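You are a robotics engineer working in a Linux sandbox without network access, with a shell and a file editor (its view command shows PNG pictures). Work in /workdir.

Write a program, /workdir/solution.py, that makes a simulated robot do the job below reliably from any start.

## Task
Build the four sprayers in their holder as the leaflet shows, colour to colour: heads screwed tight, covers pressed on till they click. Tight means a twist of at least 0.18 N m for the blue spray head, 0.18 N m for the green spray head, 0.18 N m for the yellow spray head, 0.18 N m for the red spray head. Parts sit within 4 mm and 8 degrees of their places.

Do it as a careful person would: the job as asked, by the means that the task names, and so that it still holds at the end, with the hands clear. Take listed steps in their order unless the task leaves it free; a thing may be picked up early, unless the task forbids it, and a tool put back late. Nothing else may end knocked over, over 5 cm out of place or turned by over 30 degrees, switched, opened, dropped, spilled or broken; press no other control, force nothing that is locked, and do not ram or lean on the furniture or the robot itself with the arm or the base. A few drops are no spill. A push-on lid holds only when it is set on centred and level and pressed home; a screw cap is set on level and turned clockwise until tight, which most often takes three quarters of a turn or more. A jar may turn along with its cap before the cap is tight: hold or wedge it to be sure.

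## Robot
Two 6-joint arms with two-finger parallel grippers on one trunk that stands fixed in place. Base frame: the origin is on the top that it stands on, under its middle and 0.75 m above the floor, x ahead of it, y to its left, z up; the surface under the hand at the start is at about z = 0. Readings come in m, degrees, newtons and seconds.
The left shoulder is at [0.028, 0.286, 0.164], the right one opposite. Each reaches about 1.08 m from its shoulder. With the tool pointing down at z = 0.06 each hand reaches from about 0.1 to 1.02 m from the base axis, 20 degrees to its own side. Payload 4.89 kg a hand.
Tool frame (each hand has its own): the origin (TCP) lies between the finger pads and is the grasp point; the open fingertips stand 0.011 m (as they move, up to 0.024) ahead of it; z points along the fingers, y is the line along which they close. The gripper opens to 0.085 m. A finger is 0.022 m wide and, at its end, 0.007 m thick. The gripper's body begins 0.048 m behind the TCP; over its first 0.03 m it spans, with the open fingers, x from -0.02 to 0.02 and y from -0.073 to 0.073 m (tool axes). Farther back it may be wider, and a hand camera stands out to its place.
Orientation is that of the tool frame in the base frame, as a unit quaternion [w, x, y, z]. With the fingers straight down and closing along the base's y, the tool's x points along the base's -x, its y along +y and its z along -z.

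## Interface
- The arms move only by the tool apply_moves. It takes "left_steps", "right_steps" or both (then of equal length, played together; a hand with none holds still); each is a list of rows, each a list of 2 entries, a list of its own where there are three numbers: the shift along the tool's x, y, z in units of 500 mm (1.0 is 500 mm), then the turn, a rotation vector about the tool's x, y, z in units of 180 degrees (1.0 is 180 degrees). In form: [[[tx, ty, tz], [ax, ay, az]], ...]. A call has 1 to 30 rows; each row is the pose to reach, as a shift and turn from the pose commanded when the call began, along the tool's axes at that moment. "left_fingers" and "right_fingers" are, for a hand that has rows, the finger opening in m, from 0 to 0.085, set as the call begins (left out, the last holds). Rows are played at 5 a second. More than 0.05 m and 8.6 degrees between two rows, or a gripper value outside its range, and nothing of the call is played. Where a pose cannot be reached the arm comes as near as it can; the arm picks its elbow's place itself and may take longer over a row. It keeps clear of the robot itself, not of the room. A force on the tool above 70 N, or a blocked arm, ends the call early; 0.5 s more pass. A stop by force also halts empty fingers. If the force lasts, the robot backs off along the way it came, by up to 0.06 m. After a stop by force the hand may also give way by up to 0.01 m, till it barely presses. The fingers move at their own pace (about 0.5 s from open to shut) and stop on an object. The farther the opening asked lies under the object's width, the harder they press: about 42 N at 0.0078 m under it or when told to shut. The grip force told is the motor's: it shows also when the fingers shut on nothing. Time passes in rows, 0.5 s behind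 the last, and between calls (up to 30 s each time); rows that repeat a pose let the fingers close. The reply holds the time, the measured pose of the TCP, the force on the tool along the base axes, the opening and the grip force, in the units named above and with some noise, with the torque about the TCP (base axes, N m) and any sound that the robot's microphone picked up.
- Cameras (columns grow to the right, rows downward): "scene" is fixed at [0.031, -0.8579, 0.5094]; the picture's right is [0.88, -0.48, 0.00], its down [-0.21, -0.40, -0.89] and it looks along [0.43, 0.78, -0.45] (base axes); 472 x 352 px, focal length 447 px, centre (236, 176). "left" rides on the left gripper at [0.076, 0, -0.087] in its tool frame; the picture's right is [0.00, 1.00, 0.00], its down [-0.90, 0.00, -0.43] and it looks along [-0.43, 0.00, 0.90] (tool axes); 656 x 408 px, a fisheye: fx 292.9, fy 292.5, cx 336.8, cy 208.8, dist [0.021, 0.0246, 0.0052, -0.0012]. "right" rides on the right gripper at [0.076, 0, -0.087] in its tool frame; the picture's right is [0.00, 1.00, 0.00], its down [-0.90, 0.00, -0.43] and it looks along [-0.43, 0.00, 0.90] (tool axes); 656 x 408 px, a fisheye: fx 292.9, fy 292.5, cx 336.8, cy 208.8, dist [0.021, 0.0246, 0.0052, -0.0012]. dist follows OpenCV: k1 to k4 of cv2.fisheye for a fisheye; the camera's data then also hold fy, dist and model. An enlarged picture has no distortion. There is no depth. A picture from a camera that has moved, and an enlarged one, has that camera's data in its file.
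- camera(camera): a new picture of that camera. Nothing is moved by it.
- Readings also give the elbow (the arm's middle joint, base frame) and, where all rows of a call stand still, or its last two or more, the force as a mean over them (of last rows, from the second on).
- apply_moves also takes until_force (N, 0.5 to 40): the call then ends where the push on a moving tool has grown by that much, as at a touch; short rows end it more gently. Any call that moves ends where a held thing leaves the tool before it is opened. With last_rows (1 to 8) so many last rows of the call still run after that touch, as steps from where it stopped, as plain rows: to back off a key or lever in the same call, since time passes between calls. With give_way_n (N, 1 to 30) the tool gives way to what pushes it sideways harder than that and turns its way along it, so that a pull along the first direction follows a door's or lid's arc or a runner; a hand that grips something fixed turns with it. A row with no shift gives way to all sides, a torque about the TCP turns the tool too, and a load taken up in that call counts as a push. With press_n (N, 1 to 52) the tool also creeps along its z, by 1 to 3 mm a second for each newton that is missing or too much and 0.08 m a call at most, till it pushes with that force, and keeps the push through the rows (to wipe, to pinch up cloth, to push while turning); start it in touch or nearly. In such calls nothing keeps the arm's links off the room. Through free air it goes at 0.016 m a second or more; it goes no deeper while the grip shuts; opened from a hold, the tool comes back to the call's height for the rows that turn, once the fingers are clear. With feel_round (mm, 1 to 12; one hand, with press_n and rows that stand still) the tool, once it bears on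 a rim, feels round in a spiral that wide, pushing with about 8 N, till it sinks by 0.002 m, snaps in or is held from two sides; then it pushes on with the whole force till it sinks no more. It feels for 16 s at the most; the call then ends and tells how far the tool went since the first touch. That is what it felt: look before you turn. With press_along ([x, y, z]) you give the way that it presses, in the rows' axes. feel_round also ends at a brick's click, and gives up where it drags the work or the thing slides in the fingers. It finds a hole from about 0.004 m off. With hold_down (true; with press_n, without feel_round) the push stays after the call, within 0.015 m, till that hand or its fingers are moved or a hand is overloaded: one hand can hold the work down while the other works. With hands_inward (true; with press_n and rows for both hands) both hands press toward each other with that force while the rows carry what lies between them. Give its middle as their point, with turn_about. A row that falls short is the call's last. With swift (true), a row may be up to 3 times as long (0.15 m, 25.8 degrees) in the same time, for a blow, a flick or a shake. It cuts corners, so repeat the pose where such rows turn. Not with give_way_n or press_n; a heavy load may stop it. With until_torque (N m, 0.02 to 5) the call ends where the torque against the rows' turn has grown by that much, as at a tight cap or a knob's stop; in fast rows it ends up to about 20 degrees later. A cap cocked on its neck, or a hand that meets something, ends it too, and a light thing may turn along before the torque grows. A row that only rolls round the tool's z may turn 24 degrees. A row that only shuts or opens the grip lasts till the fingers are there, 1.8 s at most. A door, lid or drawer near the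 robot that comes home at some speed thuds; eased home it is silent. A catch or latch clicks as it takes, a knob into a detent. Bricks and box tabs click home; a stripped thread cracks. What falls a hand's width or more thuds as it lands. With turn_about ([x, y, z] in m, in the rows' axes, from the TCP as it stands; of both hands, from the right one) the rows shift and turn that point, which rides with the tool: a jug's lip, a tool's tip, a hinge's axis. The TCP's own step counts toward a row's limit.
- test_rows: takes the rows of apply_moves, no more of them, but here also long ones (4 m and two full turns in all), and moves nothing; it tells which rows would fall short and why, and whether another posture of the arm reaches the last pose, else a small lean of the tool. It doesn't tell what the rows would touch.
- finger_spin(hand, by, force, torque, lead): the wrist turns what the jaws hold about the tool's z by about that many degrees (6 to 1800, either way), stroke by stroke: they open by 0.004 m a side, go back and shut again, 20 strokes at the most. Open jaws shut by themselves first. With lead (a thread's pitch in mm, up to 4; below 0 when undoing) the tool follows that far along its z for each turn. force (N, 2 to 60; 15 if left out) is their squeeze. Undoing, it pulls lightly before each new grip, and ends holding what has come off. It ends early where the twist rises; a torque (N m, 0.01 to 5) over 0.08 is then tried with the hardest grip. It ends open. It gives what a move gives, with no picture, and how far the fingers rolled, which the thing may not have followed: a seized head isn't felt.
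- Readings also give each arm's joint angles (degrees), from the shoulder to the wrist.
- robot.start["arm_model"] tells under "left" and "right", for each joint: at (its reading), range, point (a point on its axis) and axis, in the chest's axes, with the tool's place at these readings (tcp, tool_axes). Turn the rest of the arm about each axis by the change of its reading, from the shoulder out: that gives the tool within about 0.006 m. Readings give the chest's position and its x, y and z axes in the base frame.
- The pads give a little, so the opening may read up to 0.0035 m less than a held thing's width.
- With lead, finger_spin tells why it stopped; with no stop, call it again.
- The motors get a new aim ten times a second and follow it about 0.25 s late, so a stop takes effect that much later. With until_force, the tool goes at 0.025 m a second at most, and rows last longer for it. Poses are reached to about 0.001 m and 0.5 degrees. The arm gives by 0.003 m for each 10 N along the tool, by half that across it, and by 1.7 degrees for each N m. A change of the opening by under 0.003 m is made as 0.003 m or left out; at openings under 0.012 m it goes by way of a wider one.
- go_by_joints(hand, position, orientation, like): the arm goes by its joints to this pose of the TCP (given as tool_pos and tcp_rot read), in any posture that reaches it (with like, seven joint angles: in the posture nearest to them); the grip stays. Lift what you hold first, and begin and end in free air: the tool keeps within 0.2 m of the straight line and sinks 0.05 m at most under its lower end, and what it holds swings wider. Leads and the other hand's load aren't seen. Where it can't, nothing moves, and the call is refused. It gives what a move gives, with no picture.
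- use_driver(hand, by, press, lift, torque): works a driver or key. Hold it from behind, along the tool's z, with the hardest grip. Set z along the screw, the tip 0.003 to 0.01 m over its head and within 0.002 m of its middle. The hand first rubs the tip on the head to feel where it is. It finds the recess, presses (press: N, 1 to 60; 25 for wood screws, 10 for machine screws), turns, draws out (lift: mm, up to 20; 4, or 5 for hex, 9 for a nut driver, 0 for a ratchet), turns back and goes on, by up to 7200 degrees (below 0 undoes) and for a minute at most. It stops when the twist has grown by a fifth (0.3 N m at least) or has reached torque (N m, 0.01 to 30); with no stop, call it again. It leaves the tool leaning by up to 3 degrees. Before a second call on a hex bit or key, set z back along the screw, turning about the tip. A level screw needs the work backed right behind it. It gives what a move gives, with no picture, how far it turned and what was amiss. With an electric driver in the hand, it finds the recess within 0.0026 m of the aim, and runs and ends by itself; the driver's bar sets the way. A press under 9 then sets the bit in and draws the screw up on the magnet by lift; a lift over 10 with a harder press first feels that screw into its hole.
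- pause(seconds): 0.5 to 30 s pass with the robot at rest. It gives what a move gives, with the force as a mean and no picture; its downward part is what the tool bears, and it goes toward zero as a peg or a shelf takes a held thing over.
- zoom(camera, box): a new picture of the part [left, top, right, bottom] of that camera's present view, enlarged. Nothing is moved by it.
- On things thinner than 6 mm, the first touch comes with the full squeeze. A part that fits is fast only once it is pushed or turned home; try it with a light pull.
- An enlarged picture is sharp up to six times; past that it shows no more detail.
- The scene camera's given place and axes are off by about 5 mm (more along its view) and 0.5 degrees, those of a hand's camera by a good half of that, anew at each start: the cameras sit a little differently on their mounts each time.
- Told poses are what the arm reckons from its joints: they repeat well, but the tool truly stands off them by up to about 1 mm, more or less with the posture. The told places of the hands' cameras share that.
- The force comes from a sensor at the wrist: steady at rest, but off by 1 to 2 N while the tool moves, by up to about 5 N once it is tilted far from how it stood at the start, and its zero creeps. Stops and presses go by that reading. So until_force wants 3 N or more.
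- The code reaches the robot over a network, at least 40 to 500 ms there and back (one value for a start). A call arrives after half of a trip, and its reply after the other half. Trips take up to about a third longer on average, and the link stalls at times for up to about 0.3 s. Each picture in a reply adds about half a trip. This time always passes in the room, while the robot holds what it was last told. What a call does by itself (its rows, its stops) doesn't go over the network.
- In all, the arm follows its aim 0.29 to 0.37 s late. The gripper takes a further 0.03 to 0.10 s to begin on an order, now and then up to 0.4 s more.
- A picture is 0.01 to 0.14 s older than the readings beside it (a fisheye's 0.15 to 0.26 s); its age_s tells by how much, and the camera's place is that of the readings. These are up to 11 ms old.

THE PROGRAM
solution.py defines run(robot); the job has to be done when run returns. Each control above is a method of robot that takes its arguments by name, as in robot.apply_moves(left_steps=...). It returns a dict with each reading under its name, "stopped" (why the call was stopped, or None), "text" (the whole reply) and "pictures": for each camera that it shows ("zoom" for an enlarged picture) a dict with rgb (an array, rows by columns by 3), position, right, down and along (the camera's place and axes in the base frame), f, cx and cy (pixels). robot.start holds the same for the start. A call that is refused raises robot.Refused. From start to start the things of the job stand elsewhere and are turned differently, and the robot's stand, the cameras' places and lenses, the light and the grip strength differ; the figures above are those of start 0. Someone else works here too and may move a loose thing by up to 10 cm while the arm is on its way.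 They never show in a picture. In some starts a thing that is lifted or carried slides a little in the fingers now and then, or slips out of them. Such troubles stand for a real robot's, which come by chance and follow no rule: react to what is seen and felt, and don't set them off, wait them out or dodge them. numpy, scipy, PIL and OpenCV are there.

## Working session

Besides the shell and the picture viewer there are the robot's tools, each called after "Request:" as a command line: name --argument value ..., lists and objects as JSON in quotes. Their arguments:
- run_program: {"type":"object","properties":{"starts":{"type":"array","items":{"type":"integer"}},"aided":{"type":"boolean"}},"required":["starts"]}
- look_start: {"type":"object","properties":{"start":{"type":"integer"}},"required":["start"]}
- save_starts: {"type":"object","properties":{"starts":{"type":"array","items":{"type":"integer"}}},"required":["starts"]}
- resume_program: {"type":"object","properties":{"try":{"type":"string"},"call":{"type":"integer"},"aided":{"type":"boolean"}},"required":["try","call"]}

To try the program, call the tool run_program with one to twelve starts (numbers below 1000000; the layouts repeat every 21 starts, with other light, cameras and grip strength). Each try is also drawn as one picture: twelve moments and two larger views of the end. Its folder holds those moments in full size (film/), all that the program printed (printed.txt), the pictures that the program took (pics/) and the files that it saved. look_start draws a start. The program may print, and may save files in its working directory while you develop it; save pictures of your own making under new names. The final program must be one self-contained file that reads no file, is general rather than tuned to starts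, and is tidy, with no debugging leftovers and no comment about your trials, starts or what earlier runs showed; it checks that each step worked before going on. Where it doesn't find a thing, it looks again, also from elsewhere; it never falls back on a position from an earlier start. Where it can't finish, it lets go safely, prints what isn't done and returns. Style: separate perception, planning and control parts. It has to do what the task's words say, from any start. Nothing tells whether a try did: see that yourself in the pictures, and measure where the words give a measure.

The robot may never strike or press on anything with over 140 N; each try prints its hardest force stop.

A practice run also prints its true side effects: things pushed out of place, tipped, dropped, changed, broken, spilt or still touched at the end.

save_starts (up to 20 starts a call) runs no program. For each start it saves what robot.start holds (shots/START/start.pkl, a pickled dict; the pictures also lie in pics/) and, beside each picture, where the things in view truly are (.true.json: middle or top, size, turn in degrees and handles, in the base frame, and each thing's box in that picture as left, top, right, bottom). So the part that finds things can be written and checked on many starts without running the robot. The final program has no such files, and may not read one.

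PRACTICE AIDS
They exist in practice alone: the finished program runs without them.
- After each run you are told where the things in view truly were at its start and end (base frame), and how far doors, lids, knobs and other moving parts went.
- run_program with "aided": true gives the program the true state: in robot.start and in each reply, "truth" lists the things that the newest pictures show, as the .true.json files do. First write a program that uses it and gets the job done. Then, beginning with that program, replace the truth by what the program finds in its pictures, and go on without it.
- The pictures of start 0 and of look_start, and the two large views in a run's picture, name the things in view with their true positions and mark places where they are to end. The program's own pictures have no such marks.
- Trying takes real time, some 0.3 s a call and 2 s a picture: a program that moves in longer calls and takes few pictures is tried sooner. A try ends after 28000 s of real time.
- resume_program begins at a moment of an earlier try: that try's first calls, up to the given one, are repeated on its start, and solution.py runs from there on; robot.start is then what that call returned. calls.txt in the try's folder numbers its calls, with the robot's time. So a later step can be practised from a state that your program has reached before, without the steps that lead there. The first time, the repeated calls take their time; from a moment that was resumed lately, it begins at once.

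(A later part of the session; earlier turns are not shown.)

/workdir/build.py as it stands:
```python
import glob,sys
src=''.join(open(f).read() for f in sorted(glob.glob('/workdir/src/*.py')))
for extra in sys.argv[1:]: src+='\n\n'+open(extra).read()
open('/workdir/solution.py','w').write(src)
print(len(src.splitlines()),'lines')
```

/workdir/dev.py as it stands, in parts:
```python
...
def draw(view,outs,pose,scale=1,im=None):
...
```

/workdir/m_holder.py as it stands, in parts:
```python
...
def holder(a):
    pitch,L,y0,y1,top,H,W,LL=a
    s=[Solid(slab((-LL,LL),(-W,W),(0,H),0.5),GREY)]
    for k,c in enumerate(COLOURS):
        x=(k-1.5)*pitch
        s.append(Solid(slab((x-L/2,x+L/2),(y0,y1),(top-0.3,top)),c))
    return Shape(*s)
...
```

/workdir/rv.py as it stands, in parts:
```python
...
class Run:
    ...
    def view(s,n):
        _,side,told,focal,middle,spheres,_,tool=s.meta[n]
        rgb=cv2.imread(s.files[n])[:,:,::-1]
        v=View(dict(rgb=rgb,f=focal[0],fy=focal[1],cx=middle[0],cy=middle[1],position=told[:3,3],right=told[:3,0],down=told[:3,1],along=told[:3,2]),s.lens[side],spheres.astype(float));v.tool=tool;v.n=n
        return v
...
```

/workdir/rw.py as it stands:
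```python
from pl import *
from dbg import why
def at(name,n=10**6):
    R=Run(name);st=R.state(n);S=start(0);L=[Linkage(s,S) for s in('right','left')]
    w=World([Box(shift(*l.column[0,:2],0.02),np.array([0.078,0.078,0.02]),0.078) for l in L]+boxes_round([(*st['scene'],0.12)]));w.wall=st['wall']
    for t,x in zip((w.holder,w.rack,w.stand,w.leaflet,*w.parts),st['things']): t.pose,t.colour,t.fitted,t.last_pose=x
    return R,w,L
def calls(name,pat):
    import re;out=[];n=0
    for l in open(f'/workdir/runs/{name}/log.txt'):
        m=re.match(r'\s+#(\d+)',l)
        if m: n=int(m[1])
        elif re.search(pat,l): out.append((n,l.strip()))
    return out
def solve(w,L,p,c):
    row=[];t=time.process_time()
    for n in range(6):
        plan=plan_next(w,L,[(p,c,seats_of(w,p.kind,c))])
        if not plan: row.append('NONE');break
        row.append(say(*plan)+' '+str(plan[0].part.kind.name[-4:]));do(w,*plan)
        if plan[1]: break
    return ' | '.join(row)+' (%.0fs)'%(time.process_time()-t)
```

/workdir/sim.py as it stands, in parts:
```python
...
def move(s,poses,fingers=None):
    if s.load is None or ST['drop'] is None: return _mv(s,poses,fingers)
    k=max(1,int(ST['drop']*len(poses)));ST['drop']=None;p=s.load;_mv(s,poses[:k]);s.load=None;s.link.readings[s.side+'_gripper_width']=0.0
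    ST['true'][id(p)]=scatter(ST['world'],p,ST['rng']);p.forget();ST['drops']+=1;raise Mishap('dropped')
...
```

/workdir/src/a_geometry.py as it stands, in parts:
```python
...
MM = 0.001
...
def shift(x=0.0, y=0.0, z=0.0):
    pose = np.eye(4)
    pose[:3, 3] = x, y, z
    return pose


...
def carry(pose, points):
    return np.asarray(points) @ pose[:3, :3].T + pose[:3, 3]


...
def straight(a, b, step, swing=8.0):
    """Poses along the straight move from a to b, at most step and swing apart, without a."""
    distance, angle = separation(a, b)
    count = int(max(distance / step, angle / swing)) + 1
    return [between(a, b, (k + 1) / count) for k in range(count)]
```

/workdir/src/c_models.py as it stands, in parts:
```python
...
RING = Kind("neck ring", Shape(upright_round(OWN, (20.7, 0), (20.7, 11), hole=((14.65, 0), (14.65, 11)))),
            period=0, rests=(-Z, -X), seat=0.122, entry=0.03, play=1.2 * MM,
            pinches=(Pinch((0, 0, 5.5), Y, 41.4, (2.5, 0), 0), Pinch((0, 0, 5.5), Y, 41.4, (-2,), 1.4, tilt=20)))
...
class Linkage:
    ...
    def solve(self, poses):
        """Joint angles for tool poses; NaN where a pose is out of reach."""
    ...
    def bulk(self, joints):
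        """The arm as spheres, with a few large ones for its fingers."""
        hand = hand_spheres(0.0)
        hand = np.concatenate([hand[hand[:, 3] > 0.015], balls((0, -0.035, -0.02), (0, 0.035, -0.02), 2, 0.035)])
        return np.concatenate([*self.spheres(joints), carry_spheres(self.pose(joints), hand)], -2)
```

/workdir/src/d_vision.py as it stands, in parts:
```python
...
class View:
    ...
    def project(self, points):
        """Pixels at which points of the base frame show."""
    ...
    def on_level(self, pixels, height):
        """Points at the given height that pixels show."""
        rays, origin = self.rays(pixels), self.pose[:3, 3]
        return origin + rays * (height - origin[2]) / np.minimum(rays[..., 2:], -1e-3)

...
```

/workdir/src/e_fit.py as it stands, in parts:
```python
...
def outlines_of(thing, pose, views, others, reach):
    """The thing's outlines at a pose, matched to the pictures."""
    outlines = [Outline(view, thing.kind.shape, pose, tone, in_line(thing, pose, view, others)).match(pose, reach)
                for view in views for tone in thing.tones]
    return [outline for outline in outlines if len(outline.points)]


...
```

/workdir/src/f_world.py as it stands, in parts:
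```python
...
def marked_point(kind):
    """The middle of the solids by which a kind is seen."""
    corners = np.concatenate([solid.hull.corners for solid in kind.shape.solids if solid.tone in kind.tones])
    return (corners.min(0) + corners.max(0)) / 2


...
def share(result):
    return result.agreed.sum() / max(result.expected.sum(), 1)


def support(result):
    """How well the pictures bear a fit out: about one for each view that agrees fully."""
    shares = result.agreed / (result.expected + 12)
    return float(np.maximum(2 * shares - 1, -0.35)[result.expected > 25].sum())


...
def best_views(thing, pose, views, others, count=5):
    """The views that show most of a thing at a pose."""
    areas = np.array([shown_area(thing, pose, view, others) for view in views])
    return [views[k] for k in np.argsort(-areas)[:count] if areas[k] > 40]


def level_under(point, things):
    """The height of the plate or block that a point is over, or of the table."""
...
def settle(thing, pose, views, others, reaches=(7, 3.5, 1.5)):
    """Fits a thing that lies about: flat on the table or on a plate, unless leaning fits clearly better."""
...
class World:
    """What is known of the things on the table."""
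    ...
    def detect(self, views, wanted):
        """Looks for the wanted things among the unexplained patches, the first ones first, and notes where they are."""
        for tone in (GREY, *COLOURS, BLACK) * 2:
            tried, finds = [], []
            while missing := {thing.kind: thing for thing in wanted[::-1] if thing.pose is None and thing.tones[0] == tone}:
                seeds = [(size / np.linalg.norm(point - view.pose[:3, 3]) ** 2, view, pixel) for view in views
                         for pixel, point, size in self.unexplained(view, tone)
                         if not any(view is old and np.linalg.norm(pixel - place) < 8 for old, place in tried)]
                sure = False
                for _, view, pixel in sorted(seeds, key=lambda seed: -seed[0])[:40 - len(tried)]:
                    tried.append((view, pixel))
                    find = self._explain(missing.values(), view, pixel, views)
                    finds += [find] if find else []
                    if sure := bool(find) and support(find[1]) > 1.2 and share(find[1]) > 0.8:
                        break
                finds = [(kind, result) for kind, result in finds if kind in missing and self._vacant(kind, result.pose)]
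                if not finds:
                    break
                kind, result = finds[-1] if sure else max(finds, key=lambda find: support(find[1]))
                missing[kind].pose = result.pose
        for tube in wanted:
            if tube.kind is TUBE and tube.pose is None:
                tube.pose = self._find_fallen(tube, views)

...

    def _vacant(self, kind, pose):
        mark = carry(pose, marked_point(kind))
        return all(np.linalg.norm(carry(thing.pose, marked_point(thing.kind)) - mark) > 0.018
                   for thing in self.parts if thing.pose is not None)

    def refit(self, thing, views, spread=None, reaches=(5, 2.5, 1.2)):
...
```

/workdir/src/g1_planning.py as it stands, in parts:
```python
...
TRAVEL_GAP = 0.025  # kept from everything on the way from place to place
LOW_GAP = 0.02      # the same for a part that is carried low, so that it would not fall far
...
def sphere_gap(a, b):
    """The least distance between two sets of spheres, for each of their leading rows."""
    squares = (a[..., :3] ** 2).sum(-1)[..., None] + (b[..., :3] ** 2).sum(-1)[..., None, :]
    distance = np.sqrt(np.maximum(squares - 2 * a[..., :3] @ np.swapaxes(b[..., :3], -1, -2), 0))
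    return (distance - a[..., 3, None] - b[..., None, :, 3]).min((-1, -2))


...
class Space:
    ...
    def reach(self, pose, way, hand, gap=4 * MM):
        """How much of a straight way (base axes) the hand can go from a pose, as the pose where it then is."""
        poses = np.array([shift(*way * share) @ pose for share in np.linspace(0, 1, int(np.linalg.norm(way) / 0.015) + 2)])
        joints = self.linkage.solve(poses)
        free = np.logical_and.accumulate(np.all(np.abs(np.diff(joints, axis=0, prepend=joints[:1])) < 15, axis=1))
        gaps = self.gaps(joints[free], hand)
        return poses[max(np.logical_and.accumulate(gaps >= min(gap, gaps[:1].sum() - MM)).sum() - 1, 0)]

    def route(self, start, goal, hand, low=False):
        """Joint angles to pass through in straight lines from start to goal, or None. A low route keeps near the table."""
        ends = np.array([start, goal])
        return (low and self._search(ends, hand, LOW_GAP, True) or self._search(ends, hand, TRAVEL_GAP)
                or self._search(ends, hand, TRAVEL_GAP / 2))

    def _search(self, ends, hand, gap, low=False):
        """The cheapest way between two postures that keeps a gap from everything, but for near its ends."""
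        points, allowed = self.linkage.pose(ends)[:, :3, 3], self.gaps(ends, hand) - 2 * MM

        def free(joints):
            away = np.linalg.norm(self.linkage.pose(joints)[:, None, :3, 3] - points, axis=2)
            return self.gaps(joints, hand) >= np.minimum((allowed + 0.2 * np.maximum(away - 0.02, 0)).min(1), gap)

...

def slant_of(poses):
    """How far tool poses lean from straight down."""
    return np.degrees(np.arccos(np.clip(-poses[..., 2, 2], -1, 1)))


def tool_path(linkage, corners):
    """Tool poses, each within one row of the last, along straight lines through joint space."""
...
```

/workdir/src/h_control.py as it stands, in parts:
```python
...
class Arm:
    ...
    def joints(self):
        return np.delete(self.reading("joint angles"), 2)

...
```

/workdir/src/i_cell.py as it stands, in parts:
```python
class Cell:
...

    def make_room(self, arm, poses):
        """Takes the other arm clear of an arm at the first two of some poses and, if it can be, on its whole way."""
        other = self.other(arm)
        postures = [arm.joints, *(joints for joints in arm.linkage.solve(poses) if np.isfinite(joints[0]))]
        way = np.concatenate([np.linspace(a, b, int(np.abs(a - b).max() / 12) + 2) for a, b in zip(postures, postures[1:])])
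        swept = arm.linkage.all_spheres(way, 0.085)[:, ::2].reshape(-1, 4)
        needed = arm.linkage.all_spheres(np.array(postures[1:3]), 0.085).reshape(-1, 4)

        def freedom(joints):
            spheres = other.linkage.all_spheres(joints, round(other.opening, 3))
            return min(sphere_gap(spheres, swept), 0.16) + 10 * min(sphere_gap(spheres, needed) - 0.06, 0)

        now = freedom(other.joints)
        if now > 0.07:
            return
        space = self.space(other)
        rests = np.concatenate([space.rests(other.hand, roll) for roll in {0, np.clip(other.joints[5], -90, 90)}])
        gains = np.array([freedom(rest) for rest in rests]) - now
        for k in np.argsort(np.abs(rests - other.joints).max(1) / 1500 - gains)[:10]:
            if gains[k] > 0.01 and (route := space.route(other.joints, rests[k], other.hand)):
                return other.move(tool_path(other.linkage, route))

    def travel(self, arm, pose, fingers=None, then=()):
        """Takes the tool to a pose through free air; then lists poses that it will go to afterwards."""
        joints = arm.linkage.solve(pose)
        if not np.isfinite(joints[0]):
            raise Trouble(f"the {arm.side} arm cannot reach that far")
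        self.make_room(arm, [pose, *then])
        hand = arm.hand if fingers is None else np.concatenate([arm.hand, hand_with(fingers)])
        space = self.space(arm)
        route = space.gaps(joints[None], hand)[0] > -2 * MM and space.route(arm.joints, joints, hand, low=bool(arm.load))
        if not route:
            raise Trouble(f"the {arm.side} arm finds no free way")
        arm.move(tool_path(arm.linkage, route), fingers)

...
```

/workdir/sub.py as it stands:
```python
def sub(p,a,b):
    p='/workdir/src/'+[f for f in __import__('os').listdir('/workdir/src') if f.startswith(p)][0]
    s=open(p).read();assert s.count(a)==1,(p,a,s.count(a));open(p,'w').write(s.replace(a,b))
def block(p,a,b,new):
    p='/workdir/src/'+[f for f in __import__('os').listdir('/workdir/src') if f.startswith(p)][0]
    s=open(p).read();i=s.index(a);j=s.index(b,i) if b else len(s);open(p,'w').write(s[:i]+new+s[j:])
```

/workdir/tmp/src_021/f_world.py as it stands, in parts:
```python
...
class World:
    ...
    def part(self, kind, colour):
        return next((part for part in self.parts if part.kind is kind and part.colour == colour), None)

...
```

```bash
cd /workdir && cat > t.py <<'EOF'
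from sub import *
block('i_','    def make_room(self','    def travel(self','''    def make_room(self, arm, poses):
        """Takes the other arm out of the way of an arm that is to go to some poses. The arm backs off for that if it has to."""
        other = self.other(arm)

        def clear():
            return self.retire(other, elbow_room(other.linkage, arm.linkage, [arm.joints, *arm.linkage.solve(poses)]))

        if clear() < -0.23:
            self.retire(arm, lambda joints: -abs(joints[0]) / 100)
            clear()

    def retire(self, arm, merit):
        """Takes an arm to the resting posture with the most merit, unless it is well enough where it is. Returns its merit."""
        now = merit(arm.joints)
        if now < 0.07:
            space = self.space(arm)
            rests = np.concatenate([space.rests(arm.hand, roll) for roll in {0, np.clip(arm.joints[5], -90, 90)}])
            merits = np.array([merit(rest) for rest in rests])
            for k in np.argsort(np.abs(rests - arm.joints).max(1) / 1500 - merits)[:10]:
                if merits[k] > now + 0.01 and (route := space.route(arm.joints, rests[k], arm.hand)):
                    arm.move(tool_path(arm.linkage, route))
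                    return merits[k]
        return now

''')
sub('g1','''def slant_of(poses):''','''def elbow_room(waiting, working, postures):
    """Rates a waiting arm's postures by the room that they leave another arm on its way, above all at its next two stops."""
    stops = np.array([joints for joints in postures if np.isfinite(joints[0])])
    way = np.concatenate([np.linspace(a, b, int(np.abs(a - b).max() / 12) + 2) for a, b in zip(stops, stops[1:])])
    swept, needed = (working.bulk(joints).reshape(-1, 4) for joints in (way, stops[1:3]))

    def merit(joints):
        spheres = waiting.bulk(joints)
        return min(sphere_gap(spheres, swept), 0.16) + 10 * min(sphere_gap(spheres, needed) - 0.06, 0)

    return merit


def slant_of(poses):''')
sub('g1','''        return (low and self._search(ends, hand, LOW_GAP, True) or self._search(ends, hand, TRAVEL_GAP)
                or self._search(ends, hand, TRAVEL_GAP / 2))
''','''        return (low and self._search(ends, hand, LOW_GAP, True) or self._search(ends, hand, TRAVEL_GAP)
                or self._search(ends, hand, TRAVEL_GAP / 2) or self._overhead(ends, hand))

    def _overhead(self, ends, hand):
        """A way between two postures in tight places: straight up from the one and straight down to the other."""
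        up, down = ([end, *self.linkage.solve(straight(pose, self.reach(pose, 0.18 * Z, hand, 2 * MM), 0.05))]
                    for end, pose in zip(ends, self.linkage.pose(ends)))
        middle = self._search(np.array([up[-1], down[-1]]), hand, TRAVEL_GAP / 2)
        return middle and [*up, *middle[1:-1], *down[::-1]]
''')
EOF
python t.py; OMP_NUM_THREADS=1 python nw.py 4_4_17 5_5_22 9_9_18 11_11_21 | grep -v near
```

```text
4_4_17
  room right [ 66.  14.  99. 112.  90. -84.] -> [ 81.  32.  95. 110. 127. 117.] | other [ 75.  -5.  50.  45.  90. -66.] -> [ 75.  -5.  50.  45.  90. -66.] gap to goal 80 gap now 140 0.2s
  room right [ 66.  14.  99. 112.  90. -84.] -> [ 81.  32.  95. 110. 127. 117.] | other [ 75.  -5.  50.  45.  90. -66.] -> [ 75.  -5.  50.  45.  90. -66.] gap to goal 80 gap now 140 0.1s
  room right [ 81.  33.  96. 112. 127. 117.] -> [63. 53. 52. 45. 87.  2.] | other [ 75.  -5.  50.  45.  90. -66.] -> [ 75.  -5.  50.  45.  90. -66.] gap to goal 138 gap now 79 0.1s
ok ['pick green spray head [180. 140.  16.] g:r 8.3 s40/60 w78+7 to [190. 134.   0.]']
5_5_22
  room right [ 0. 10. 25. 35. 90. 90.] -> [ 84.  32.  92.  97. 104. 155.] | other [ 31.  -9. 112. 103.  90. -59.] -> [75. -5. 50. 45. 90.  0.] gap to goal 63 gap now 246 0.3s
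  room right [ 0. 10. 25. 35. 90. 90.] -> [ 86.  32.  83.  88. 103. 156.] | other [75. -5. 50. 45. 90.  0.] -> [75. -5. 50. 45. 90.  0.] gap to goal 35 gap now 246 0.1s
  room right [ 84.  30.  91.  95. 104. 155.] -> [ 62.  19. 105.  97. 104. 155.] | other [75. -5. 50. 45. 90.  0.] -> [75. -5. 50. 45. 90.  0.] gap to goal 203 gap now 66 0.0s
ok ['pick green pump cover [ 39. 107.   8.] g:r 4.1 s30/30 w26+20 to [200.   0.  -0.]']
9_9_18
  room right [105. -20.  85.  65.  90. -42.] -> [ 58.  53.  56. 109.  90. -52.] | other [ 58.  37.  52.  81.  95. 148.] -> [45. -5. 50. 45. 90. 90.] gap to goal 170 gap now 203 0.1s
  room right [105. -20.  85.  65.  90. -42.] -> [ 58.  48.  45.  93.  90. -52.] | other [45. -5. 50. 45. 90. 90.] -> [15. -5. 50. 45. 90. 90.] gap to goal 125 gap now 329 0.1s
  room right [ 58.  52.  55. 107.  90. -52.] -> [ 45.   6.  94. 100.  90. -45.] | other [15. -5. 50. 45. 90. 90.] -> [-15. -25.  70.  45.  90.  90.] gap to goal 191 gap now 151 0.1s
ok ['pick green pump cover [379. 335.   8.] g:r 0.4 s0/0 w26+20 to [345. -21. 181.]']
11_11_21
  room left [ 75.  -5.  50.  45.  90. -31.] -> [66. 50. 59. 99. 88. 11.] | other [ 51.   8.  95. 103.  90. 141.] -> [105. -25.  70.  45.  90.  90.] gap to goal 116 gap now 235 0.3s
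  room left [ 75.  -5.  50.  45.  90. -31.] -> [66. 51. 38. 79. 88. 11.] | other [105. -25.  70.  45.  90.  90.] -> [105. -25.  70.  45.  90.  90.] gap to goal 130 gap now 235 0.0s
  room left [66. 49. 58. 98. 88. 11.] -> [  9.  18. 106. 115.  88.   9.] | other [105. -25.  70.  45.  90.  90.] -> [105. -25.  70.  45.  90.  90.] gap to goal 479 gap now 114 0.0s
ok ['pick yellow pump cover [ 230. -324.    8.] y:l 6.6 s10/10 w61+20 to [540. 200.  -0.]']
```

```bash
cd /workdir && cat > t.py <<'EOF'
from rw import *
R,w,L=at('042_start39',37);V=[R.view(n) for n in R.meta if n<=37]
p=[p for p in w.parts if p.kind is RING and p.colour=='yellow'][0];false=p.pose
print([(str(t),(t.centre*1000).round()) for t in w.parts if t.colour=='yellow'],w.holder.pose[:3,3])
ims=[]
for pose in (false,shift(0.198,-0.272,0)):
    p.pose=None;B=best_views(p,pose,V,w.known);r=settle(p,pose,B,w.known);print(r.agreed,r.expected,support(r),share(r),[v.n for v in B],r.pose[:3,3],r.pose[:3,2])
    for v in B[:4]:
        im=draw(v,outlines_of(p,r.pose,[v],w.known,0.0015),r.pose,3);c=(v.project(r.pose[:3,3])*3).astype(int)
        ims.append(cv2.getRectSubPix(im,(300,300),(float(c[0]),float(c[1]))))
    while len(ims)%4: ims.append(0*ims[0])
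cv2.imwrite('m.png',np.vstack([np.hstack(ims[:4]),np.hstack(ims[4:])])[:,:,::-1])
EOF
OMP_NUM_THREADS=1 python t.py
```

```text
[('yellow bottle', array([ 583., -370.,   73.])), ('yellow neck ring', array([313., -75.,  30.])), ('yellow spray head', array([170., 240.,  29.])), ('yellow pump cover', array([271., 207.,   8.]))] [ 0.3449 -0.0196  0.0001]
[37 40 23 22 16] [104 103  64  93 100] -1.7043478260869565 0.2974137931034483 [19, 34, 10, 13, 32] [ 0.3194 -0.0865  0.0592] [-0.9928 -0.0201  0.1184]
[154 155 156 152  23] [154 155 156 152  23] 3.4225105056249117 1.0 [8, 5, 10, 13, 25] [ 0.1979 -0.2728  0.    ] [-0. -0.  1.]
```

```bash
cd /workdir && cat > t.py <<'EOF'
from rw import *
R,w,L=at('042_start39',37);V=[R.view(n) for n in R.meta if n<=37]
for t in (w.stand,w.rack,*w.parts): t.pose=None
_e=World._explain
def e(s,things,v,px,views):
    things=list(things);f=_e(s,things,v,px,views)
    if things[0].colour=='yellow': print([t.kind.name[-4:] for t in things],v.n,v.on_level(px,0.02)[:2],f and (f[0].name,f[1].pose[:3,3].round(3),f[1].pose[:3,2].round(2),f[1].agreed,f[1].expected,round(support(f[1]),2)))
    return f
World._explain=e
w.detect(V,w.missing)
EOF
OMP_NUM_THREADS=1 python t.py
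```

```text
['over', 'head', 'ring', 'ttle'] 34 [0.2731 0.1998] ('pump cover', array([0.271, 0.207, 0.   ]), array([ 0., -0.,  1.]), array([ 64,  60, 109, 120, 118]), array([ 64,  60, 109, 121, 118]), 3.77)
['head', 'ring', 'ttle'] 11 [ 0.5913 -0.3805] ('bottle', array([ 0.583, -0.37 , -0.   ]), array([0., 0., 1.]), array([104, 112, 121, 156,  89]), array([107, 167, 122, 156,  90]), 3.41)
['head', 'ring'] 25 [0.1604 0.2485] ('spray head', array([0.161, 0.248, 0.   ]), array([ 0., -0.,  1.]), array([74, 63, 62, 56, 62]), array([74, 63, 64, 56, 63]), 3.33)
['ring'] 37 [ 0.3105 -0.0819] None
['ring'] 16 [ 0.31   -0.0836] ('neck ring', array([ 0.318, -0.075,  0.03 ]), array([-0.99,  0.02,  0.12]), array([39, 39, 27, 37, 39]), array([46, 46, 46, 39, 46]), 1.42)
```

```bash
cd /workdir && cat > t2.py <<'EOF'
from sub import *
sub('f_','''    def _vacant(self, kind, pose):
        mark = carry(pose, marked_point(kind))
        return all(np.linalg.norm(carry(thing.pose, marked_point(thing.kind)) - mark) > 0.018
                   for thing in self.parts if thing.pose is not None)''','''    def _vacant(self, kind, pose):
        """Whether there is room for a kind at a pose: it is neither sunk into the holder nor where a part is."""
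        mark = carry(pose, marked_point(kind))
        return mark[2] > level_under(mark, [self.holder]) and all(
            np.linalg.norm(carry(part.pose, marked_point(part.kind)) - mark) > 0.018 for part in self.parts if part.pose is not None)''')
sub('f_','support(find[1]) > 1.2 and share(find[1]) > 0.8:','support(find[1]) > 1.2 and share(find[1]) > 0.87:')
EOF
python t2.py; OMP_NUM_THREADS=1 python t.py | cut -c1-200; python build.py exp/debug.py; (OMP_NUM_THREADS=1 nice -n 19 python sim.py 0.4 100 60 > tmp/sim1.txt 2>&1 &)
```

```text
['over', 'head', 'ring', 'ttle'] 34 [0.2731 0.1998] ('pump cover', array([0.271, 0.207, 0.   ]), array([ 0., -0.,  1.]), array([ 64,  60, 109, 120, 118]), array([ 64,  60, 109, 121, 118]), 3.77)
['head', 'ring', 'ttle'] 11 [ 0.5913 -0.3805] ('bottle', array([ 0.583, -0.37 , -0.   ]), array([0., 0., 1.]), array([104, 112, 121, 156,  89]), array([107, 167, 122, 156,  90]), 3.41)
['head', 'ring'] 25 [0.1604 0.2485] ('spray head', array([0.161, 0.248, 0.   ]), array([ 0., -0.,  1.]), array([74, 63, 62, 56, 62]), array([74, 63, 64, 56, 63]), 3.33)
['ring'] 37 [ 0.3105 -0.0819] None
['ring'] 16 [ 0.31   -0.0836] ('neck ring', array([ 0.318, -0.075,  0.03 ]), array([-0.99,  0.02,  0.12]), array([39, 39, 27, 37, 39]), array([46, 46, 46, 39, 46]), 1.42)
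['ring'] 10 [ 0.2025 -0.269 ] ('neck ring', array([ 0.198, -0.273,  0.   ]), array([-0.,  0.,  1.]), array([ 29,  36, 154, 155, 152]), array([132, 150, 154, 155, 152]), 1.87)
['ring'] 13 [ 0.2053 -0.2714] ('neck ring', array([ 0.198, -0.273,  0.   ]), array([-0.,  0.,  1.]), array([ 29,  35, 154, 155, 156]), array([132, 150, 154, 155, 156]), 1.87)
['ring'] 8 [ 0.2013 -0.274 ] ('neck ring', array([ 0.198, -0.273,  0.   ]), array([-0.,  0.,  1.]), array([ 24,  32, 157, 154, 153]), array([128, 145, 157, 154, 153]), 1.87)
['ring'] 5 [ 0.2037 -0.2702] ('neck ring', array([ 0.198, -0.273,  0.   ]), array([-0.,  0.,  1.]), array([ 24,  32, 157, 154, 153]), array([128, 145, 157, 154, 153]), 1.87)
['ring'] 22 [ 0.3075 -0.0834] None
['ring'] 32 [ 0.3073 -0.0891] None
['ring'] 25 [ 0.3102 -0.0907] None
['ring'] 32 [ 0.2119 -0.2754] None
['ring'] 25 [ 0.187  -0.2589] None
2499 lines
```

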